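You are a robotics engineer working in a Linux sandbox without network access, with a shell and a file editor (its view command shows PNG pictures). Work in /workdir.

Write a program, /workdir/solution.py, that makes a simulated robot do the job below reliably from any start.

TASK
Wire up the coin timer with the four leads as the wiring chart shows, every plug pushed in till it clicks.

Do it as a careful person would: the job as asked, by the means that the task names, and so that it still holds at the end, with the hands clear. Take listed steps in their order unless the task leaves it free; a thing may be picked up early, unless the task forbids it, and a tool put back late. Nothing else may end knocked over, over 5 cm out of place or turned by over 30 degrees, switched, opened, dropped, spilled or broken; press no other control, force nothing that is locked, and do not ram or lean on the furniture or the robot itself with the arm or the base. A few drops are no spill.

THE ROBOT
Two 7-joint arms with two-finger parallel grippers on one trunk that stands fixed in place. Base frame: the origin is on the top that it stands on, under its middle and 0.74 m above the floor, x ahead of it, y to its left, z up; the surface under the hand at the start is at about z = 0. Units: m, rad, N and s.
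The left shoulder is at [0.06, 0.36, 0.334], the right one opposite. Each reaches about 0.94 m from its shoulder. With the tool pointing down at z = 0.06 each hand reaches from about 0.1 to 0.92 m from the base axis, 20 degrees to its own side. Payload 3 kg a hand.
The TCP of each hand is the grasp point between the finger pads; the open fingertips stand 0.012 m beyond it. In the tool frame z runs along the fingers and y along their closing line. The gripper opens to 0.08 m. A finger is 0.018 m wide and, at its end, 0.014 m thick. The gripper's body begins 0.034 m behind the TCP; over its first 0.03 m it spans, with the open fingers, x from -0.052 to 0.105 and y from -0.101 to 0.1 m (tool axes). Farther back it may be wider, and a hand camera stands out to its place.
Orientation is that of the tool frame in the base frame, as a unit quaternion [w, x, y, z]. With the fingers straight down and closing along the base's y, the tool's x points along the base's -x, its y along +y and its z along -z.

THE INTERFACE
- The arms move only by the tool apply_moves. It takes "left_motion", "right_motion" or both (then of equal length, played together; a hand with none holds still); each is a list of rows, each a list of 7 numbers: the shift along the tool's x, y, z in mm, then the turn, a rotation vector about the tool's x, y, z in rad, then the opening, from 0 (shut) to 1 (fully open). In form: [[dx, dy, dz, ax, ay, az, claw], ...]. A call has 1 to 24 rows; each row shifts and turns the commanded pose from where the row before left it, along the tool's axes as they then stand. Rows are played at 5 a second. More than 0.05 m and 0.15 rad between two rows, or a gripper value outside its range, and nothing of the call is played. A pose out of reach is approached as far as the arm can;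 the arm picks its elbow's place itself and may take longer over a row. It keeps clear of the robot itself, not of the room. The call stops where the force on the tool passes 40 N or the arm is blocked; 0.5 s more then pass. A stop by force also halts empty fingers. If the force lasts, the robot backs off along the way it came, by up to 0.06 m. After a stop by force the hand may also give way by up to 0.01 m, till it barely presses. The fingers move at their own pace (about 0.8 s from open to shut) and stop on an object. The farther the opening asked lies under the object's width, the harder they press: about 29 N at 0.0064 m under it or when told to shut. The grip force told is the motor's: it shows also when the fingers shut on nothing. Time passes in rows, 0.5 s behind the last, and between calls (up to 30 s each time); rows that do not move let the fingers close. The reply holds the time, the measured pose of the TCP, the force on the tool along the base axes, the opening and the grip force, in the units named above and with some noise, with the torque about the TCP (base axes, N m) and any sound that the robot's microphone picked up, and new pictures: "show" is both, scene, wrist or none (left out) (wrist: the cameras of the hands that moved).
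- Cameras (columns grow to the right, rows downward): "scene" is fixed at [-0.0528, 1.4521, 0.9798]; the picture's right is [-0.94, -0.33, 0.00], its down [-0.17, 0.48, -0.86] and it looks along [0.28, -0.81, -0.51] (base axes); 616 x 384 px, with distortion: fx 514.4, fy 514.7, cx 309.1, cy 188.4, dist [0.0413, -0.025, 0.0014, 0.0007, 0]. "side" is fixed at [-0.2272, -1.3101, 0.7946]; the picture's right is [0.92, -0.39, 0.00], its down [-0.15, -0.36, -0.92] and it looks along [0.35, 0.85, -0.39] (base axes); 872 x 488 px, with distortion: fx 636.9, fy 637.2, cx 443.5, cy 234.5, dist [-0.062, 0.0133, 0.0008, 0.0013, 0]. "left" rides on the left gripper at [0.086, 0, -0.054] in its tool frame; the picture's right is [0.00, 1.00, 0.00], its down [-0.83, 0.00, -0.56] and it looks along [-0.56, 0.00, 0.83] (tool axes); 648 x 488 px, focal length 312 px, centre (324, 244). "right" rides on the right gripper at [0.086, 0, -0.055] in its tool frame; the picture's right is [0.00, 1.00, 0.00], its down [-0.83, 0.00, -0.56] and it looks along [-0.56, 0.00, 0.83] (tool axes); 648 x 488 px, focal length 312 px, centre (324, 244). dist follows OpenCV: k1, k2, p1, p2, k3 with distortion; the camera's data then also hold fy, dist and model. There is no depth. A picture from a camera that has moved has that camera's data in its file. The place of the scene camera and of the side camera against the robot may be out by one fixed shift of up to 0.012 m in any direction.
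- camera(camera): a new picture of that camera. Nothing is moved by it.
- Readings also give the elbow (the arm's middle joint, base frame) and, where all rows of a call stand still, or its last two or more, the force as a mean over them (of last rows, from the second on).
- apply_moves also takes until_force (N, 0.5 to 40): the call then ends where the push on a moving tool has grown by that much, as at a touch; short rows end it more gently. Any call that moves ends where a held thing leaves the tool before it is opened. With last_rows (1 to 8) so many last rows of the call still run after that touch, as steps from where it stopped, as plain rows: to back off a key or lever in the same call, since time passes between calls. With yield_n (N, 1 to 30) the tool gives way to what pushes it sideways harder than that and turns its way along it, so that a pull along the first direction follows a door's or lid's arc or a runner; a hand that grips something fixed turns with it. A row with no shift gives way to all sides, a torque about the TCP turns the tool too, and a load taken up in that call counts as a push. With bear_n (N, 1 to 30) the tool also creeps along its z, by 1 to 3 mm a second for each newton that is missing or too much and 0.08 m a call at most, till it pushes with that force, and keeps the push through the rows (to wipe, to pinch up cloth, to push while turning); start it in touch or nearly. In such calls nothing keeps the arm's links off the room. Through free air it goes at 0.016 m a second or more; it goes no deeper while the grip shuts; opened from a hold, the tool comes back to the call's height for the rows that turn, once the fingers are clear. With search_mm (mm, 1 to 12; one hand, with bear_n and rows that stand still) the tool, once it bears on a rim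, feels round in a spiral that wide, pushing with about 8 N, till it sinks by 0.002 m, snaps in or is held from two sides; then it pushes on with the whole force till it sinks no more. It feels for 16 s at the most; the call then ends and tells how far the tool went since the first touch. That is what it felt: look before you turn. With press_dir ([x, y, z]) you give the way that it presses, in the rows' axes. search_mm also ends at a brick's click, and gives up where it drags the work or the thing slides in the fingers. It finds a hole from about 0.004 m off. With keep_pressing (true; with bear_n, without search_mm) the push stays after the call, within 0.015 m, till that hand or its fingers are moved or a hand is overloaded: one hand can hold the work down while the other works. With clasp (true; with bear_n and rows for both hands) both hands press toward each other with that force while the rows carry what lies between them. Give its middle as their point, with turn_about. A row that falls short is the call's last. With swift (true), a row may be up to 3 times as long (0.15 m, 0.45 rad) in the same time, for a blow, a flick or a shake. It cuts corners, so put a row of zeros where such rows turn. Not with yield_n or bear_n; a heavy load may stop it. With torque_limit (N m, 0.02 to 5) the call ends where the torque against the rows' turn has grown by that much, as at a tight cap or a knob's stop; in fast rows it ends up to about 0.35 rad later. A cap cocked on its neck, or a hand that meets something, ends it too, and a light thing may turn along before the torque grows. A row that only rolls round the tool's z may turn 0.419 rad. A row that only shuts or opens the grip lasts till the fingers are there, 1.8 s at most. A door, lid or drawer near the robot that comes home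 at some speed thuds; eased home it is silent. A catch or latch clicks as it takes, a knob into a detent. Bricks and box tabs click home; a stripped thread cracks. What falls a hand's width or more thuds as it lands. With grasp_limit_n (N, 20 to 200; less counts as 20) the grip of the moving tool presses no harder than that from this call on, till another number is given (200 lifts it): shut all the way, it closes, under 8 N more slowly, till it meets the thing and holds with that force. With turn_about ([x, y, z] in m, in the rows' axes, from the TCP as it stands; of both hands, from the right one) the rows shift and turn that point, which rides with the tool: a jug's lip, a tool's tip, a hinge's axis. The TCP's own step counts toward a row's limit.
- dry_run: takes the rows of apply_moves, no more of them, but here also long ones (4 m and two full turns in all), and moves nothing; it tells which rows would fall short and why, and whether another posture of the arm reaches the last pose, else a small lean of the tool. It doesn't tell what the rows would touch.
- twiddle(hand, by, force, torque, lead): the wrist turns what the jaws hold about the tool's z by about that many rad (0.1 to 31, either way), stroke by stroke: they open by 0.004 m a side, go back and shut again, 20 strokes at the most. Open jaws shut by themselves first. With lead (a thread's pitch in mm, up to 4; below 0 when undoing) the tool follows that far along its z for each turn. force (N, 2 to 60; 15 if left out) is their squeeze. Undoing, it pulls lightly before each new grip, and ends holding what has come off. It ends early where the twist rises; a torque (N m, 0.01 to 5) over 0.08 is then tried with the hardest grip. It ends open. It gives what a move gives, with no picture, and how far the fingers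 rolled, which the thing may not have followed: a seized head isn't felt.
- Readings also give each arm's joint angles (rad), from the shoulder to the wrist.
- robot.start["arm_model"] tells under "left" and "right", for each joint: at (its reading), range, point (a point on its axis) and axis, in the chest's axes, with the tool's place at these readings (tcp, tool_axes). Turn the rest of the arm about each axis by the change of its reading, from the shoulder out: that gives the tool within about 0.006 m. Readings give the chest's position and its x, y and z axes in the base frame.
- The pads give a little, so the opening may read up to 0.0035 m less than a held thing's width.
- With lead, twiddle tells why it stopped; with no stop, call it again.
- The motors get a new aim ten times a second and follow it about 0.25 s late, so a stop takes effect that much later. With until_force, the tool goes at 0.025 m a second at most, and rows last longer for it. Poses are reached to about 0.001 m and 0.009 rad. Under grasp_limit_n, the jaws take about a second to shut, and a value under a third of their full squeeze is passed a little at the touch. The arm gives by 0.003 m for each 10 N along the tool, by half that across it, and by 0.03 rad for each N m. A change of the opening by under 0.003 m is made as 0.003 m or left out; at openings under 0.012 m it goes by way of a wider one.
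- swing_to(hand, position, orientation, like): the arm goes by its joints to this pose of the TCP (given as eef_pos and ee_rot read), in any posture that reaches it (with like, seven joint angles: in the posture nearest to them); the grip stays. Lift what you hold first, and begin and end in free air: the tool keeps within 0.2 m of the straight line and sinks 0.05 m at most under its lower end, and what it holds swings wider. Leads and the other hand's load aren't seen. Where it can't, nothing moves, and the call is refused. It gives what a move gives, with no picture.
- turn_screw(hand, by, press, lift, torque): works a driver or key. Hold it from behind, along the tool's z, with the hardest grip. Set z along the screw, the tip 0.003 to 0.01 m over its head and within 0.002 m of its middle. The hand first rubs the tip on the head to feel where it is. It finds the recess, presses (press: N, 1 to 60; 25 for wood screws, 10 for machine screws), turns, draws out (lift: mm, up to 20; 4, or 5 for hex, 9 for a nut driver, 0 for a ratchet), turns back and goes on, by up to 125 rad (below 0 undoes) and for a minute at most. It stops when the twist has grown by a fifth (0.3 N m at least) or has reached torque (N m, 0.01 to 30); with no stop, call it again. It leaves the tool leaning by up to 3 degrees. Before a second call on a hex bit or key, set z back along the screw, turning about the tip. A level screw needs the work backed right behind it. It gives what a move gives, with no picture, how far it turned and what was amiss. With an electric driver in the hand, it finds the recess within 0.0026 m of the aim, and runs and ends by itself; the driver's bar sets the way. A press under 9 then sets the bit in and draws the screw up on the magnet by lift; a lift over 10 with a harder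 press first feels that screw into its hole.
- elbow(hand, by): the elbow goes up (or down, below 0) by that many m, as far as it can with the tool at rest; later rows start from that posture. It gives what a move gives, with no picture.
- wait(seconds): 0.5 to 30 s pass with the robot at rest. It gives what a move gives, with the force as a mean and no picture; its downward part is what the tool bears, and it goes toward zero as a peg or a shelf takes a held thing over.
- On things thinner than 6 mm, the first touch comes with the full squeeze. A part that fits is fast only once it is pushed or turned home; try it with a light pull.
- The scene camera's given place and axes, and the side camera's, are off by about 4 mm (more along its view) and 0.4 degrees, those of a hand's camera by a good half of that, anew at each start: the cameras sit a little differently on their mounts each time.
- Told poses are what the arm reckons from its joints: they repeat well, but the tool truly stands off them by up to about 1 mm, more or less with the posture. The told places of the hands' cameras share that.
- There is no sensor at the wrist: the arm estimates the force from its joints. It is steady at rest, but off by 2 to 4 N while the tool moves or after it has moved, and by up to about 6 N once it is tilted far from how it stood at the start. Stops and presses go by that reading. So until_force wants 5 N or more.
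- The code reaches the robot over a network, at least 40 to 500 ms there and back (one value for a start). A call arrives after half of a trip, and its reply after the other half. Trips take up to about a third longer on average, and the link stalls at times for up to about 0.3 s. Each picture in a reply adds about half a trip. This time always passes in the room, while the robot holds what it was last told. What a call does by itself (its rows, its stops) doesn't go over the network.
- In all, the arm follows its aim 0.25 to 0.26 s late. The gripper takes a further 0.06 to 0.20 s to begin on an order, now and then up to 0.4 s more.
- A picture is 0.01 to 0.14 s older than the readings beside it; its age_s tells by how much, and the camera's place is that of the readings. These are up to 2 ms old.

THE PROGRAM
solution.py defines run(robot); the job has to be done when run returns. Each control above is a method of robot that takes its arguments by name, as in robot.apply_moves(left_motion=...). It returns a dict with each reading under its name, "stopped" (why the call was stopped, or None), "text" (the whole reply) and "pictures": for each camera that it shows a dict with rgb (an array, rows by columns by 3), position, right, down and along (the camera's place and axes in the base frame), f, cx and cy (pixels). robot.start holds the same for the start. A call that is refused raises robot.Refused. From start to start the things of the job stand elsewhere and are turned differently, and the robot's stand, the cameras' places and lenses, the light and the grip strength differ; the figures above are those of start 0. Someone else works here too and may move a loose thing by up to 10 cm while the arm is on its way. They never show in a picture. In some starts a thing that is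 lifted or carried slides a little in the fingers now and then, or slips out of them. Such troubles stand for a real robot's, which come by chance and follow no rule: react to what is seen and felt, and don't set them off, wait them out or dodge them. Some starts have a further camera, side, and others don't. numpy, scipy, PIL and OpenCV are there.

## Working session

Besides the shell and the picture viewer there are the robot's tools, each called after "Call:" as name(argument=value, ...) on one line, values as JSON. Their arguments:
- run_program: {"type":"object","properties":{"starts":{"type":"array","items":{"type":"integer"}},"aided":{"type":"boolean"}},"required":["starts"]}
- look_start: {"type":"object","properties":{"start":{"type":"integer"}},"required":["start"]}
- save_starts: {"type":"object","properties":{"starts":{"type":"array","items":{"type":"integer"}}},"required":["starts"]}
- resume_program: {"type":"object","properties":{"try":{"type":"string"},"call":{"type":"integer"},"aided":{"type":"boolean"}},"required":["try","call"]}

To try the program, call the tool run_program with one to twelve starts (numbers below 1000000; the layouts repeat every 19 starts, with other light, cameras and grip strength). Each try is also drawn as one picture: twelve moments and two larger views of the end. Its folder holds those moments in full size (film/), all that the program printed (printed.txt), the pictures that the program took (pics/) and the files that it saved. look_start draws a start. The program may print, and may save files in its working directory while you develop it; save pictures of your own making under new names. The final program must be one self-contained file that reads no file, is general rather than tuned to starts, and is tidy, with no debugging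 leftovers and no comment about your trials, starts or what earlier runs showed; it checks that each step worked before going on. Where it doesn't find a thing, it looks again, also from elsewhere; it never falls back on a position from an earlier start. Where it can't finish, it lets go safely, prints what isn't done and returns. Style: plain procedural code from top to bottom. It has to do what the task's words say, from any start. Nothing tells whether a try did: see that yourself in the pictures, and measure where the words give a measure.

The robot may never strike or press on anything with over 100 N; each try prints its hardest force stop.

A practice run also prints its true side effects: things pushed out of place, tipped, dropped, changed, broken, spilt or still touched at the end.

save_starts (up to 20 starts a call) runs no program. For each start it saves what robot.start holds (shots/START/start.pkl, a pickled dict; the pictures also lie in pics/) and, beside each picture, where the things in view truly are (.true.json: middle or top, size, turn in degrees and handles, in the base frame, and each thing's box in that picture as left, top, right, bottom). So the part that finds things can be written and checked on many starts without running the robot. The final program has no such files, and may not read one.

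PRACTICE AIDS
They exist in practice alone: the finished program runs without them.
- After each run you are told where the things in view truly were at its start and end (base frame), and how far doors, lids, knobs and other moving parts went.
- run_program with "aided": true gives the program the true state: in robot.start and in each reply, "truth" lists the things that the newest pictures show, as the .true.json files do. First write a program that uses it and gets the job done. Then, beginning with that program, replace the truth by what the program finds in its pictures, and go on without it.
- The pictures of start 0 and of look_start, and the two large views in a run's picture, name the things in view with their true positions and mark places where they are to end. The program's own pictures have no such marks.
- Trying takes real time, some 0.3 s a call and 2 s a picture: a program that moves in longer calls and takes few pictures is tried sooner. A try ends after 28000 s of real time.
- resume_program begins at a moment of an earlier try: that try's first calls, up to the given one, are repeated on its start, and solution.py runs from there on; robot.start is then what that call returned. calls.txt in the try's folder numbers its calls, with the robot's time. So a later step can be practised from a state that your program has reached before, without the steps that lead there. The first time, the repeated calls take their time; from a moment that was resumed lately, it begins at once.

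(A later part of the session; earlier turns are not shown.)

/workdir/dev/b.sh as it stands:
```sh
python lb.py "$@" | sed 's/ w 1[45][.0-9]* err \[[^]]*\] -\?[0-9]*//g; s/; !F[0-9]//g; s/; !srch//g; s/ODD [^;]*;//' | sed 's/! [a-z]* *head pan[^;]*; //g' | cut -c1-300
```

```bash
cd /workdir/dev; for k in 78 83 105; do sh b.sh $k 029 | sed 's/!dry[^;]*; /dry; /g; s/swing failed \([lr]\)[^;]*;/sw\1;/g' | cut -c1-200; done; grep -h "passed its limit" ../runs/029*/log.txt | cut -c1-250; grep -c TUG ../runs/029*/log.txt | tr '\n' ' '
```

```text
/workdir/runs/029_start78
rig 440.0 91.0 [1.1 0.1 1.7] [2.6 -1.4 0.1]; rolls; 
@14 h0 rL[112 119 -8] rR[113 -4 -11] yL[37 -127 -6] yR[52 -246 -8] gL[63 356 13] gR[39 238 13] bL[95 65 18] bR[60 -51 18] ygbr; unreachable [63 356 13]; P16.6 gR(150,238); No; P16.7 rL(150,188)~(175,7
@32 h0 rL[147 191 -5] rR[174 77 -8] ygbr; P17.2 rR(100,112); rR r l10 sh ; 
@47 h0 rR[99 115 2] ygbr; P18.4 bR(100,-150); bR r l10 sh ; 
@62 h0 rL[145 196 -18] bR[100 -148 -12] yrgb; unreachable [64 356 13]; P14.8 bL; bL r l30 ; OK; 
@81 h1 yrgb; P13.8 bR; bR l l30 sh ; OK; 
@106 h2 yrgb; unreachable [66 353 13]; P12.4 gR(150,-62)~(175,50); No; P13.6 yL(150,62)~(175,-50); yL r l30 sh ; 
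@136 h2 yL[146 66 -8] yR[164 -45 -18] rgby; P10.9 yR; yR r l30 ; OK; 
@155 h3 yL[114 82 11] rgby; unreachable [63 357 14]; P12.0 yL; yL r l30 sh ; OK; 
@174 h4 rgby; P14.7 gL(125,-50)~(150,-200); No; P15.8 gL(75,25)~(125,-125); No; P15.8 gR(150,-62)~(175,50); gR r sk-12 l30 sh ; 
@195 h4 gL[168 61 15] gR[149 -63 7] rbyg;  P7.6 gL; gL r l30 sh ; OK; 
@221 h5 gR[123 -83 -12] rbyg; P12.5 gL(125,-50)~(150,-200); ! apply   heard: pop (2 -0.7 0.7); laydown; PULLOUT gL True; 
@235 h4 gL[49 27 -15] rbyg; P9.5 rR(125,38)~(150,150); rR r l10 sh ; 
@254 h4 rL[140 152 17] rR[119 38 8] gL[55 35 -30] gR[118 -81 -34] bygr;  P7.0 rL; rL r l30 sh ; OK; 
@272 h5 rR[112 50 -48] bygr; P5.0 rR; rR r l30 sh ; push False [-6.2 0.7 10.1] lean36 ih (-0.0592 74) true [0.2 0.4 0.9] 77 2 port [0.0 -1.3 -0.5] 0.748 F [-0.9 -0.9 2.1]; after [-0.3 -0.2 -0.4] 72 -2
@305 h5 rR[46 91 -16] bygr;  P6.5 rR; rR r l30 ; OK; 
@328 h6 bgyr; P4.4 gL(125,-50)~(150,-200); No; P5.5 gL(75,25)~(125,-125); gL r l10 sh ; 
@347 h6 gL[71 27 -2] gR[120 -115 -6] byrg;  P2.1 gR; gR r l30 sh ; OK; 
@366 h7 gL[70 25 13] byrg;  P1.1 gL; gL r l30 ; ! apply  row 3 (right hand): the force on the tool passed its limit at; OK; 
@390 h8 byrg; !refused swing_to it found no way there; nothing moved; swr; 
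@477 h8 byrg; END real 2.23e+03 cpu 66.3 
/workdir/runs/029_start83
rig 438.0 89.0 [2.3 0.4 -0.6] [-1.4 0.6 0.2]; rolls; 
@14 h0 rL[142 114 4] rR[132 -8 4] yL[142 -73 0] yR[137 -194 0] gL[53 313 -13] gR[82 197 -13] bL[99 60 27] bR[43 -46 27] bryg; P14.9 rL(100,150); rL r l10 sh ; 
@29 h0 rL[99 150 2] bygr; P13.8 rR; rR r l30 ; OK; 
@47 h1 bygr; P12.4 rL; rL r l30 ; OK; 
@66 h2 bygr; P13.7 yL(75,-112); yL r l10 sh ; 
@82 h2 yL[69 -113 -3] bgry; P14.6 yL(125,225)~(150,112); yL r l10 sh ; 
@101 h2 yL[122 226 -7] yR[153 91 -19] bgry; P11.9 bR(100,-150)~(125,0); bR r l30 sh ; 
@119 h2 bL[114 -1 23] bR[98 -151 4] gyrb; P10.5 bL; bL r l30 ; OK; 
@140 h3 gyrb; P9.6 bR; bR r l30 ; OK; 
@165 h4 gryb; P8.1 yL(100,150)~(125,38); yL r l10 sh ; 
@187 h4 yL[95 152 -12] yR[121 39 -19] grby;  P6.0 gR(100,-150)~(125,-38); gR r l10 sh ; ! apply  row 6 (right hand): the held thing left the tool  (0.5 -0.4 -; laydown; 
@200 h4 gR[66 202 -11] bgry; P6.5 yR; yR r l30 ; OK; 
@218 h5 yL[91 148 18] bgry;  P5.5 yL; yL r l30 ; OK; 
@238 h6 bgry; P5.0 gR(50,-125)~(125,25); gR r l10 sh ; 
@256 h6 gL[126 29 26] gR[49 -128 8] bryg;  P4.2 gL(125,-50)~(150,-200); gL r l10 sh ; 
@275 h6 gL[125 -49 -5] gR[156 -229 -13] bryg;  P2.0 gR; gR l l30 sh  w 13.3 err [-4.7 -0.8 -2.0] -172; False; 
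@294 h6 gR[147 -211 -18] rygb;  P5.1 gL(75,25)~(125,-125); gL r l10 sh ; 
@318 h6 gL[74 25 -6] gR[129 -133 -24] rybg;  P2.1 gR; gR r l30 sh ; OK; 
@338 h7 gL[71 22 12] rybg; P1.1 gL; gL r l30 sh ; push False [-4.9 0.5 12.6] lean30 ih (-0.359 77) true [-2.9 2.0 0.3] 75 1 port [0.0 -0.8 -2.5] 0.457 F [-1.4 -2.4 0.3]; after [-3.1 1.0 -1.3] 70 0; ! 
@369 h7 gL[145 -57 23] rybg;  P2.6 gL; gL r l30 ; OK; 
@389 h8 rybg; 
@472 h8 rybg; END real 2.34e+03 cpu 54.6 
/workdir/runs/029_start105
rig 439.0 39.5 [0.8 2.0 -5.2] [-2.0 -0.4 1.0]; rolls; 
@14 h0 rL[114 142 30] rR[56 37 28] yL[70 -225 -23] yR[118 -336 -24] gL[50 336 -32] gR[117 237 -31] bL[110 -57 34] bR[43 -157 33] yrgb; P14.4 bL; bL l l30 ; OK; 
@46 h1 byrg; P14.7 rL(150,163)~(175,50); rL r l10 sh ; 
@70 h1 rL[150 163 -12] rR[176 50 -17] bygr; P13.2 yL(175,-75)~(200,-225); yL l l10 sh ; 
@93 h1 yL[174 -74 -4] yR[185 -167 -4] bR[82 -271 -32] bgyr;  P15.7 yR(200,-225); yR l l10 sh ; 
@109 h1 yR[200 -228 -4] bgry; P15.5 bR; bR l l30 ; OK; 
@127 h2 gryb; P10.3 gR(50,-125)~(125,-12); gR r l10 sh ; 
@151 h2 gL[128 -16 18] gR[49 -129 10] rybg; P8.8 rR; rR r l30 ; OK; 
@170 h3 rL[118 180 12] ybgr; P8.6 rL; rL r l30 ; OK; 
@190 h4 ybgr; P9.7 gL(100,-38)~(125,-188); gL r l10 sh ; 
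@208 h4 gL[98 -39 -5] gR[117 -185 -17] ybrg; P6.9 gR; gR l l30 ; OK; 
@235 h5 yL[173 -81 14] ybrg; P5.8 gL; gL l l30 None w 26 line 19; False; ! apply   left hand out of reach, approached as far as the arm can: ro; move short [-0.5 0.1 -49.8] 0.00744; 
@245 h5 ybrg; P7.4 gL; gL l l30 None w 26 line 19; False; ! apply   left hand out of reach, approached as far as the arm can: ro; move short [0.2 -0.7 -41.8] 0.00193; 
@255 h5 ybrg; P8.9 gL; gL l l30 None w 26 line 19; False; ! apply   left hand out of reach, approached as far as the arm can: ro; move short [0.9 0.1 -42.0] 0.00278; 
@265 h5 ybrg; P10.4 gL; gL l sk-12 l30 ; OK; 
@287 h6 yL[159 -70 4] ybrg; P4.8 yL(75,163)~(125,50); yL r l10 sh ; laydown; 
@308 h6 yL[92 -42 0] yR[194 -228 -37] bryg; P5.1 yL(125,163)~(150,50); yL r l10 sh ; 
@326 h6 yL[126 163 -16] yR[143 74 -10] brgy;  P2.3 yL; yL r sk12 l30 ; OK; 
@349 h7 yR[135 61 -24] brgy; P1.1 yR; yR r l30 ; OK; 
@368 h8 brgy; 
@450 h8 brgy; END real 2e+03 cpu 58 
 986 #386   ! apply  row 3 (right hand): the force on the tool passed its limit at 40 N (the readings are from after the   (0.1 -2.6 4.9)
 921 #363   ! apply  row 5 (right hand): the force on the tool passed its limit at 41 N (the readings are from after the   (0.3 -0.4 0.7)
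../runs/029_start105/log.txt:0 ../runs/029_start76/log.txt:0 ../runs/029_start78/log.txt:0 ../runs/029_start80/log.txt:0 ../runs/029_start82/log.txt:0 ../runs/029_start83/log.txt:0 ../runs/029_start84/log.txt:0 ../runs/029_start85/log.txt:0 ../runs/029_start86/log.txt:0 ../runs/029_start87/log.txt:0 ../runs/029_start90/log.txt:0 ../runs/029_start93/log.txt:0 
```

```bash
cd /workdir/dev; f(){ awk -v a=$2 -v b=$3 '{n=substr($2,2)+0; if(n>=a && n<=b) print}' ../runs/029_start$1/log.txt | grep -v plan | cut -c1-240; echo; }; f 78 272 305; f 78 370 392; f 83 338 370; f 105 235 247; f 105 287 310
```

```text
 728 #276 SURVEY@272 home 5 rR[112 50 -48] gL[55 36 -30] gR[119 -81 -35] / stack bygr r>y:9 r>g:7 y>r:3 g>y:1
 728 #276    odd (g [119 -82 -35] z8 86 17) (r [114 49 -47] z9 81 22)
 744 #284   pick rR r sk0 l30 sh [112 49 -47] w 15.2 err [1.2 0.9 -2.0] 0
 755 #290   ! apply  row 5 (right hand): FORCE  (0.4 -0.5 0.6)
 757 #291   ! apply srch row 5 (right hand): it sank and bears again, or is held from two sides : [0.0022, 0.0017, 0.0058] (-0.9 -0.9 2.1)
 766 #291   push False [-6.2 0.7 10.1] lean36 ih (-0.0592 74) true [0.2 0.4 0.9] 77 2 port [0.0 -1.3 -0.5] 0.748 F [-0.9 -0.9 2.1]
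 766 #292     after [-0.3 -0.2 -0.4] 72 -2
 772 #298   ! apply  row 5 (right hand): FORCE  (1.9 -0.3 1.6)
 774 #299   ! apply srch row 5 (right hand): it sank and bears again, or is held from two sides : [0.0031, 0.0007, 0.0057] (-2.2 0.1 0.8)
 784 #299   push False [-5.9 1.3 10.6] lean36 ih (0.142 75) true [-1.4 -0.1 -0.6] 69 -1 port [0.0 -1.3 -0.8] 0.642 F [-2.2 0.1 0.8]
 784 #300     after [-0.6 -0.7 -0.5] 71 -3
 787 #301   laydown
 791 #304   ! apply  row 3 (right hand): FORCE  (1.2 0.4 3.1)
 794 #305 CONNECT rR False

 950 #370 SURVEY@366 home 7 gL[70 25 13] / stack byrg r>y:9 y>r:8 y>g:3 g>y:17 g>b:8
 950 #370    odd (g [72 23 12] z9 78 25)
 965 #378   pick gL r sk0 l30 [69 25 13] w 15.2 err [3.2 0.7 -2.0] 1
 974 #383   ! apply  row 7 (right hand): FORCE  (-0.4 -0.4 0.7)
 976 #384   ! apply srch row 5 (right hand): it sank and bears again, or is held from two sides : [0.0036, 0.0001, 0.0013] (1.5 -1.8 0.8)
 986 #386   ! apply  row 3 (right hand): the force on the tool passed its limit at 40 N (the readings are from after the   (0.1 -2.6 4.9)
 992 #389   push True [1.3 0.1 0.3] lean30 ih (1.9 79) true [-3.2 0.2 2.2] 79 0 port [0.0 -1.3 -1.5] 0.648 F [-7.1 -1.6 0.7]

 882 #342 SURVEY@338 home 7 gL[71 22 12] / stack rybg r>y:4 y>r:20 y>g:3 g>y:17 g>b:9
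 882 #342    odd (g [71 22 11] z10 75 26)
 896 #350   pick gL r sk0 l30 sh [69 22 14] w 15.2 err [1.6 -0.8 -3.0] 3
 905 #355   ! apply  row 6 (right hand): FORCE  (-0.3 -0.3 -0.3)
 908 #356   ! apply srch row 5 (right hand): it sank and bears again, or is held from two sides : [0.002, 0.0005, 0.005] (-1.4 -2.4 0.3)
 914 #356   push False [-4.9 0.5 12.6] lean30 ih (-0.359 77) true [-2.9 2.0 0.3] 75 1 port [0.0 -0.8 -2.5] 0.457 F [-1.4 -2.4 0.3]
 914 #357     after [-3.1 1.0 -1.3] 70 0
 921 #363   ! apply  row 5 (right hand): the force on the tool passed its limit at 41 N (the readings are from after the   (0.3 -0.4 0.7)
 923 #363   push False [-6.0 0.3 9.2] lean30 ih (-0.232 76) true [-3.6 1.1 -0.4] 73 0 port [0.0 -0.8 -0.8] 0.392 F [0.3 -0.4 0.7]
 923 #364     after [-4.0 1.2 -0.5] 73 0
 925 #365   laydown
 934 #368   ! apply  row 3 (right hand): FORCE  (0.8 0.5 1.6)
 937 #369 CONNECT gL False
 937 #370   ! apply  row 3 (right hand): the arm was blocked (arm near the robot's body)  (1.9 0.6 0)

 610 #239 SURVEY@235 home 5 yL[173 -81 14] yR[200 -229 -6] gL[96 -37 -3] / stack ybrg y>g:8 g>y:14 g>b:9
 610 #239    odd (g [96 -35 -5] z9 81 22) (y [171 -78 15] z8 85 18)
 619 #245   pick gL l sk0 l30 None w 26 line 19 (g [96 -35 -5] z9 81 22)
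 619 #245 CONNECT gL False
 619 #246   ! apply   left hand out of reach, approached as far as the arm can: row 6 (row 6: joint 1 at its end (1 is at the shoulder); short (0.5 -0.5 0.5)
 622 #246   move short [-0.5 0.1 -49.8] 0.00744

 693 #291 SURVEY@287 home 6 yL[159 -70 4] yR[200 -228 -6] / stack ybrg y>g:15 g>y:25 g>b:12
 693 #291    odd (y [158 -68 3] z8 85 18)
 716 #303   pick yL r sk0 l10 sh [157 -68 4] w 15.2 err [0.5 -0.4 -1.0] 1
 716 #304   ! apply  row 7 (right hand): FORCE  (7.1 -1.6 -3.7)
 722 #304   laydown
 731 #308 LIFT yL [75 163 0] [125 50 0] True
```

```bash
cd /workdir; ls; wc -l dev/main.py solution.py; sed -n 1,420p dev/main.py
```

```text
__pycache__
dev
pics
runs
shots
solution.py
start0
  1338 dev/main.py
  1458 solution.py
  2796 total
"""Wire the coin timer: push both plugs of each of the four leads into their ports till they click.

The hand cameras find the rig and the plugs. One arm works at a time while the other waits aside.
The leads are wired one after the other. One that lies under another, or far from its ports, is first
lifted clear and laid down anew. After every step the bench is looked over again.
Lengths are in metres and angles in degrees, in the base frame, unless a comment says otherwise.
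"""
from itertools import combinations, permutations, product
from types import SimpleNamespace

import cv2
import numpy as np
from scipy.spatial.distance import cdist
from scipy.spatial.transform import Rotation

# The wiring chart: each lead's two ports, the left one first.
WIRING = {
    'red': ('POWER SUPPLY', 'timer POWER'),
    'yellow': ('COIN ACCEPTOR', 'timer COIN'),
    'green': ('timer LOCK', 'LID LOCK'),
    'blue': ('timer VALVE', 'WATER VALVE'),
}
# The rig: how far each port lies to the left of the timer's middle, and how high.
PORTS = {
    'POWER SUPPLY': .2655, 'COIN ACCEPTOR': .1625, 'timer POWER': .0727, 'timer LOCK': .0242,
    'timer COIN': -.0242, 'timer VALVE': -.0727, 'LID LOCK': -.1625, 'WATER VALVE': -.2655,
}
PORT_Z = .0422
LEAD = {port: colour for colour, ports in WIRING.items() for port in ports}
MATE = {port: mate for ports in WIRING.values() for port, mate in (ports, ports[::-1])}
# The leads: the range of hues of each, which ones have flat tips, and a plug's body.
HUES = {'red': (-14, 12), 'yellow': (45, 66), 'green': (82, 150), 'blue': (215, 242)}
FLAT = ('yellow', 'green')
BODY = np.array([.028, .016, .014])

# A plug is held at its rear, fingers leaning forward, so that the hand stays clear of the boxes.
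LEAN = 30
LEANS = (10, LEAN, 0)
HOLD = np.array([-.0125, 0, .0092])
OPEN, AJAR, NARROW, SHUT = .08, .026, .016, 0.
CARRY_Z, SHALLOW = .08, .0025
# A lead's length between its plugs, and the height at which a hand holds it clear of the bench.
LENGTH, LIFT_Z = .42, .47
# The spots where a plug may lie: how far before the rig, and how far to the left of its middle.
BACKS, LEFTS = np.arange(2, 9) * .025, np.arange(-26, 29) * .0125
MOST_STEPS = 70
HANDS = ('left', 'right')
PARKED = np.array([0, -.1, -1.15, 1.9, 0, 1.4, -.8])
# Edges of a dark finger pad in mm (tool axes, y from its inner face): from, to, outward.
PAD_EDGES = [
    ((9, 9.6, -4), (9, 9.6, 9), (0, 1, 0)),
    ((8, 8.55, -5), (-8, 9.25, -4.6), (0, 1, 0)),
    ((9, 1, 10.1), (9, 8.5, 10.1), (0, 0, 1)),
    ((-9, 1.5, -4.6), (-9, 8, -4.6), (0, 0, -1)),
    ((-9, .7, -3), (-9, .7, 2), (0, -1, 0)),
]
X, Y, Z = np.eye(3)
norm = np.linalg.norm


class Stuck(Exception):
    """The work cannot go on."""


# ---------------------------------------------------------------- geometry

def grid(*axes):
    return np.stack(np.meshgrid(*axes, indexing='ij'), -1)


def ramp(value, zero, one):
    return np.clip((value - zero) / (one - zero), 0, 1)


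def wrap(angle):
    return (angle + 180) % 360 - 180


def turned(heading, rise=0, roll=0):
    """Axes whose x points along a heading and rises by an angle, rolled about that x."""
    return Rotation.from_euler('ZYX', [heading, -rise, roll], degrees=True).as_matrix()


def tool(heading, lean):
    """The tool's axes with the fingers leaning from straight down toward a heading."""
    return turned(heading, lean) @ np.diag([-1., 1, -1])


def turn_between(a, b):
    return Rotation.from_matrix(a.T @ b).as_rotvec()


def steps(path, shift, turn):
    """A path of poses (place, axes), cut into steps no longer than shift and turn (rad)."""
    poses = [path[0]]
    for (p, a), (q, b) in zip(path, path[1:]):
        spin = turn_between(a, b)
        count = int(max(norm(q - p, axis=-1).max() / shift, norm(spin) / turn)) + 1
        for part in np.arange(1, count + 1) / count:
            poses.append((p + (q - p) * part, a @ Rotation.from_rotvec(spin * part).as_matrix()))
    return poses


def port_place(s, port):
    return np.array([s.face, s.middle + PORTS[port], PORT_Z])


def seated_plug(s, port):
    """A plug is [x, y, z, heading] of its body's middle."""
    return np.append(port_place(s, port) - X * BODY[0] / 2, 0)


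# ---------------------------------------------------------------- room for the hand and the arm

def hand_boxes(opening):
    """The hand as boxes (low corner, high corner) in the tool's axes."""
    half = opening * 500
    boxes = [((-20, -101, -105), (20, 101, -36)), ((-52, -17, -88), (-20, 17, -45)),
             ((76, -14, -80), (104, 14, -48)), ((-45, -75, -230), (45, 75, -105))]
    for side in (1, -1):
        boxes += [((-9, side * half, -6), (9, side * (half + 14), 11)),
                  ((-10, side * (half + 9), -36), (10, side * (half + 26), -16))]
    return np.sort(np.array(boxes), axis=1) / 1000


def hand_points(places, axes, opening):
    points = np.concatenate([grid(*np.linspace(*box, 3).T).reshape(-1, 3) for box in hand_boxes(opening)])
    return points @ axes.transpose(0, 2, 1) + places[:, None]


def room(s, points):
    """How far points are from the rig, from all that stands beyond and beside it, and from the arms' feet."""
    x, y, z = np.moveaxis(points - [s.face, s.middle, 0], -1, 0)
    foot = np.hypot(points[..., 0] - .06, np.abs(points[..., 1]) - .36)
    pole = np.hypot(points[..., 0] - .05 + .25 * z, points[..., 1])
    return np.min([
        np.max([-.016 - x, np.abs(y) - .33, z - .011], 0),
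        np.max([-x, np.abs(y) - .31, z - .135], 0),
        np.maximum(.08 - x, z - .35),
        np.maximum(y + .374, z - .26),
        np.maximum(.58 - y, z - .35),
        np.maximum(foot - .085, z - .3),
        pole - np.where(z < .14, .07, .04),
    ], 0)


def hand_fits(s, path, opening, plugs=(), margin=.002):
    """Whether the hand goes along a path without meeting the bench, the rig or these plugs."""
    places, axes = map(np.array, zip(*steps(path, .008, .08)))
    points = hand_points(places, axes, opening)
    if points[..., 2].min() < 0 or room(s, points).min() < margin:
        return False
    boxes = hand_boxes(opening)
    for plug in plugs:
        skin = grid(np.linspace(-.02, .02, 7), [-.008, 0, .008], [0, .006]).reshape(-1, 3)
        local = (plug[:3] + skin @ turned(plug[3]).T - places[:, None]) @ axes
        local = local.reshape(-1, 1, 3)
        if ((local > boxes[:, 0]) & (local < boxes[:, 1])).all(2).any():
            return False
    return True


def arm_shape(s, hand, joints):
    """For rows of joint angles: the tool's place and axes, and a point and the axis of each joint."""
    model = s.robot.start['arm_model'][hand]
    turn = np.tile(np.array(s.robot.start['chest axes']).T, (len(joints), 1, 1))
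    shift = np.array(s.robot.start['chest position'])
    points, axes = [], []
    for point, axis, angle in zip(model['point'], model['axis'], (joints - model['at']).T):
        points.append(turn @ point + shift)
        axes.append(turn @ axis)
        turn = turn @ Rotation.from_rotvec(np.outer(angle, axis) / norm(axis)).as_matrix()
        shift = points[-1] - turn @ point
    return turn @ model['tcp'] + shift, turn @ np.array(model['tool_axes']).T, np.stack(points, 1), np.stack(axes, 1)


def arm_room(s, points):
    """The least room round the forearm and the wrist, also from the other arm; the elbow has to stay high."""
    links = np.concatenate([np.linspace(points[:, 3], points[:, 4], 5, axis=1), points[:, 6:]], 1)
    other_arm = norm(links[..., :2] - points[:, :1, :2] * [1, -1], axis=2) - .095
    return np.min([np.minimum(room(s, links), other_arm).min(1) - .06, points[:, 3, 2] - .28, points[:, 3, 0] + .22], 0)


def swing_room(points):
    """How much farther the forearm is from the other arm's shoulder than a swing by the joints needs."""
    shoulder = points[:, :1] * [1, -1, 1] + np.sign(points[:, :1, 1:2]) * Y * .15 + [.08, 0, .06]
    return norm(np.linspace(points[:, 3], points[:, 4], 9, axis=1) - shoulder, axis=2).min(1) - .115


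def reach(s, hand, joints, pose, rounds):
    """Least joint steps to a pose, as the arm takes them: the new joints, and how far (rad) from trouble."""
    low, high = np.array(s.robot.start['arm_model'][hand]['range']).T
    free = np.ones(joints.shape, bool)
    for _ in range(rounds):
        place, axes, points, spins = arm_shape(s, hand, joints)
        miss = np.c_[pose[0] - place, Rotation.from_matrix(pose[1] @ axes.transpose(0, 2, 1)).as_rotvec()]
        effect = np.concatenate([np.cross(spins, place[:, None] - points), spins], 2) * free[..., None]
        square = effect.transpose(0, 2, 1) @ effect + 1e-5 * np.eye(6)
        step = (effect @ np.linalg.solve(square, miss[..., None]))[..., 0]
        joints = np.clip(joints + step * .4 / np.maximum(np.abs(step).max(1, keepdims=True), .4), low, high)
        free = (free & (joints > low) & (joints < high)) | (rounds > 5)
    # The other joints make up for one at its stop, but a folded elbow brings the hand to its own arm.
    spare = np.minimum(joints - low, high - joints).min(1)
    slack = np.min([.11 + .75 * spare, 1.5 * (high[3] - .04 - joints[:, 3]), 10 * arm_room(s, points) + .05], 0)
    return joints, np.where(norm(miss, axis=1) < .002, slack, -1)


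def slack_along(s, hand, joints, path, shift=.025):
    """For rows of joint angles, the least distance (rad) from trouble as the tool follows a path."""
    joints, slack = reach(s, hand, joints, path[0], 3)
    for place, axes in steps(path, shift, 4 * shift):
        going = slack > .1
        if going.any():
            joints[going], here = reach(s, hand, joints[going], (np.broadcast_to(place, (len(joints), 3))[going], axes), 4)
            slack[going] = np.minimum(slack[going], here)
    return slack


def postures(s, path, hands):
    """Hands and first postures from which a path can be followed, the easiest first."""
    found = []
    for hand in hands:
        now = np.array(s.now[hand + '_joint angles'])
        seeds = s.dice.uniform([-1.5, -1, -2, 1, -2.8, -.5, -3.6], [2.8, 1.5, 2.5, 3, 2.8, 2, 2], (300, 7))
        first, slack = reach(s, hand, np.vstack([now, seeds]), path[0], 25)
        first = first[(slack > .16) & (swing_room(arm_shape(s, hand, first)[2]) > 0) & (first[:, 3] < 2.87)]
        slack = slack_along(s, hand, first, path) if len(first) else np.zeros(0)
        worth = np.minimum(slack, .45) - .025 * np.abs(first - now).max(1) + .05 * (hand == s.hand)
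        found += [(worth[row], hand, first[row]) for row in np.flatnonzero(slack > .1)]
    choices = []
    for _, hand, posture in sorted(found, key=lambda choice: -choice[0]):
        if all(hand != other or np.abs(posture - like).max() > .6 for other, like in choices):
            choices.append((hand, posture))
    return choices


# ---------------------------------------------------------------- moving

def tool_pose(s, hand=None):
    hand = hand or s.hand
    w, *xyz = s.now[hand + '_ee_rot']
    return np.array(s.now[hand + '_eef_pos']), Rotation.from_quat([*xyz, w]).as_matrix()


def width(s):
    return s.now[s.hand + '_width']


def play(s, rows, **options):
    """Plays rows with the working hand; tells whether they ran through."""
    for first in range(0, len(rows), 24):
        s.now = s.robot.apply_moves(**{s.hand + '_motion': rows[first:first + 24]}, **options)
        s.clicked |= 'snap' in str(s.now.get('heard'))
        if s.now['stopped']:
            return False
    return True


def rows_along(s, path, opening, shift, turn):
    poses = steps([tool_pose(s)] + path, shift, turn)
    return np.array([[*(a.T @ (q - p) * 1000), *turn_between(a, b), min(opening / OPEN, 1)]
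                     for (p, a), (q, b) in zip(poses, poses[1:])]).tolist()


def move(s, path, opening, shift=.025, **options):
    """Moves the working hand along a path of poses; tells whether it got to the end."""
    through = play(s, rows_along(s, path, opening, shift, .12), **options)
    place, axes = tool_pose(s)
    return through and norm(place - path[-1][0]) < .008 and norm(turn_between(axes, path[-1][1])) < .05


def can_follow(s, path):
    """Whether the arm can follow a path from where it stands, by its own reckoning too."""
    if slack_along(s, s.hand, np.array([s.now[s.hand + '_joint angles']]), [tool_pose(s)] + path)[0] < .1:
        return False
    cuts = (rows_along(s, path, AJAR, shift, 5 * shift) for shift in (.04, .07, .12, 1))
    rows = next(rows for rows in cuts if len(rows) <= 24)
    return 'fall short' not in s.robot.dry_run(**{s.hand + '_motion': rows})['text']


def grip(s, opening):
    play(s, [[0] * 6 + [opening / OPEN]] * 2)


def swing(s, goal, pose=None):
    """Takes the working arm through free air to a posture, in hops short enough to know its way."""
    now = np.array(s.now[s.hand + '_joint angles'])
    low, high = np.array(s.robot.start['arm_model'][s.hand]['range']).T
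    for spread in np.linspace(0, 1, 200):
        share = .5 + min(2 * spread, .5) * s.dice.uniform(-1, 1, 7)
        via = np.clip(now + (goal - now) * share + s.dice.normal(0, .6 * spread, 7), low + .1, high - .1)
        places, axes, points, _ = arm_shape(s, s.hand, np.r_[np.linspace(now, via, 25), np.linspace(via, goal, 25)])
        outline = hand_points(places, axes, OPEN)
        clear = np.min([room(s, outline).min(1), outline[..., 2].min(1) - .1, arm_room(s, points) + .03, swing_room(points) + .025], 0)
        if clear.min() > min(.025, clear[0] - .003, clear[-1] - .003):
            break
    else:
        return False
    route = [now, via, goal] if spread else [now, goal]
    hops = np.concatenate([np.linspace(a, b, int(np.abs(b - a).max() / .9) + 2)[1:] for a, b in zip(route, route[1:])])
    poses = list(zip(*arm_shape(s, s.hand, hops)[:2]))
    for hop, (place, axes) in zip(hops, poses[:-1] + [pose or poses[-1]]):
        quaternion = np.roll(Rotation.from_matrix(axes).as_quat(), 1)
        try:
            s.now = s.robot.swing_to(hand=s.hand, position=place.tolist(), orientation=quaternion.tolist(), like=hop.tolist())
        except s.robot.Refused:
            return False
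        if s.now['stopped']:
            return False
    return True


def heading_of(axes):
    return np.degrees(np.arctan2(-axes[0, 1], axes[1, 1]))


def way_off(place, axes):
    """From a pose near the bench back along the fingers, and up into free air."""
    back = place - axes @ Z * .03 + Z * .01
    return [(back, axes), (np.append(back[:2], .21), axes)]


def rise(s):
    if tool_pose(s)[0][2] < .19:
        move(s, way_off(*tool_pose(s)), width(s), .02)


def begin(s, path, hands=HANDS):
    """Brings a hand that can follow a path to its first pose, with the other arm parked."""
    for hand, posture in postures(s, path, hands)[:4]:
        if hand != s.hand and swing(s, PARKED):
            s.hand = hand
        if hand == s.hand and swing(s, posture, path[0]) and (len(path) == 1 or can_follow(s, path[1:])):
            return True
        s.misses += 1
    return False


# ---------------------------------------------------------------- seeing

def project(camera, points):
    rays = points - camera['position']
    depth = np.maximum(rays @ camera['along'], .001)
    return np.stack([camera['cx'] - .5 + camera['f'] * (rays @ camera['right']) / depth,
                     camera['cy'] - .5 + camera['f'] * (rays @ camera['down']) / depth], -1)


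def sample(camera, image, points, border=cv2.BORDER_CONSTANT):
    """The image's values at a two-dimensional array of points in space."""
    pixels = project(camera, points).astype(np.float32)
    return cv2.remap(image, pixels[..., 0], pixels[..., 1], cv2.INTER_LINEAR, borderMode=border)


def outline(camera, points):
    """The convex outline of some points in the picture, in sixteenths of a pixel."""
    return cv2.convexHull((project(camera, points.reshape(-1, 3)) * 16).clip(-1e6, 1e6).astype(np.int32))


def bench_points(s):
    """The bench in front of the rig, at the height of a plug's middle, every 2 mm."""
    return grid(np.arange(.08, s.face - .008, .002), s.middle + np.arange(-.38, .56, .002), [BODY[2] / 2])[:, :, 0]


def colour_masks(s, camera, faintest):
    """How much (0 to 1) each pixel looks like each lead, and how vivid it is at all. The bench serves as the grey."""
    rgb = cv2.GaussianBlur(camera['rgb'].astype(np.float32), (0, 0), .7)
    bench = sample(camera, rgb, bench_points(s)[::5, ::5])
    if camera['position'][2] > .3 and bench.any():
        s.grey[s.hand] = np.median(bench[bench.any(2)], 0) + 1
    grey = s.grey[s.hand]
    hue, saturation, value = cv2.split(cv2.cvtColor(rgb * np.float32(grey.mean() / grey), cv2.COLOR_RGB2HSV))
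    vivid = ramp(saturation, .14, .32) * ramp(saturation * value, faintest, 3 * faintest)
    vivid = np.maximum(vivid, .8 * ramp(saturation, .06, .14) * ramp(value, 150, 190))
    # Yellow in the shade has the hue of the rig's wooden base, but is purer.
    wood = cv2.fillConvexPoly(np.ones_like(hue), outline(camera, grid([-.018, .02], [-.34, .34], [0, .012]) + [s.face, s.middle, 0]), 0, cv2.LINE_8, 4)
    hue += 14 * ramp(saturation + .4 * wood, .68, .82) * ((hue > 25) & (hue < 48))
    masks = {colour: vivid * ramp(np.abs(wrap(hue - (low + high) / 2)), (high - low) / 2 + 5, (high - low) / 2)
             for colour, (low, high) in HUES.items()}
    # Where red and green meet, they blend into yellow.
    masks['yellow'] *= 1 - np.minimum(*(cv2.dilate(masks[colour], np.ones((7, 7))) for colour in ('red', 'green')))
    return masks, vivid * (wood > 0)


def picture(s, faintest=7):
    """A new picture of the working hand's camera, with its corrected place and its colour masks."""
    camera = dict(s.robot.camera(camera=s.hand)['pictures'][s.hand])
    for key in ('position', 'right', 'down', 'along'):
        camera[key] = np.array(camera[key], float)
    camera['grey'] = np.log(camera['rgb'].astype(np.float32).mean(2) + 20)
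    camera['position'] += tool_pose(s)[1] @ s.camera_shift[s.hand]
    camera['masks'], camera['vivid'] = colour_masks(s, camera, faintest)
    return camera


def check_camera(s):
    """Finds how far the camera sits off its told place, from where it sees the open hand's pads."""
    camera = picture(s)
    place, axes = tool_pose(s)
    points = np.concatenate([np.linspace(a, b, 8) for a, b, _ in PAD_EDGES]) / 1000 + Y * width(s) / 2
    outward = np.repeat([edge[2] for edge in PAD_EDGES], 8, 0) / 1000
    points, outward = (np.r_[v, v * [1, -1, 1]] @ axes.T for v in (points, outward))
    shift = np.zeros(3)
    for span, gap in ((.01, 1.2), (.0016, .5), (.0004, .4)):
        shifts = shift + grid(*[np.linspace(-span, span, 21)] * 3).reshape(-1, 1, 3)
        inner, outer = (sample(camera, camera['grey'], place + points + side * outward - shifts) for side in (-gap, gap))
        contrast = np.tanh(2 * (outer - inner)).mean(1)
        shift = shifts[contrast.argmax(), 0]
    if contrast.max() > .55:
        s.camera_shift[s.hand] += axes.T @ shift
    return contrast.max() > .55


def port_rim(flat, across, up):
    """A port's bright rim (0 to 1) at these distances from its middle."""
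    off = np.maximum(np.abs(across) - .0073, np.abs(up) - .0057) if flat else np.hypot(across, up) - .004
    return np.exp(-(off / .0008) ** 2).astype(np.float32)


def find_timer(camera, faces, middles):
    """Where the picture shows the timer's row of four ports: how well, x of the face, y of the middle."""
```

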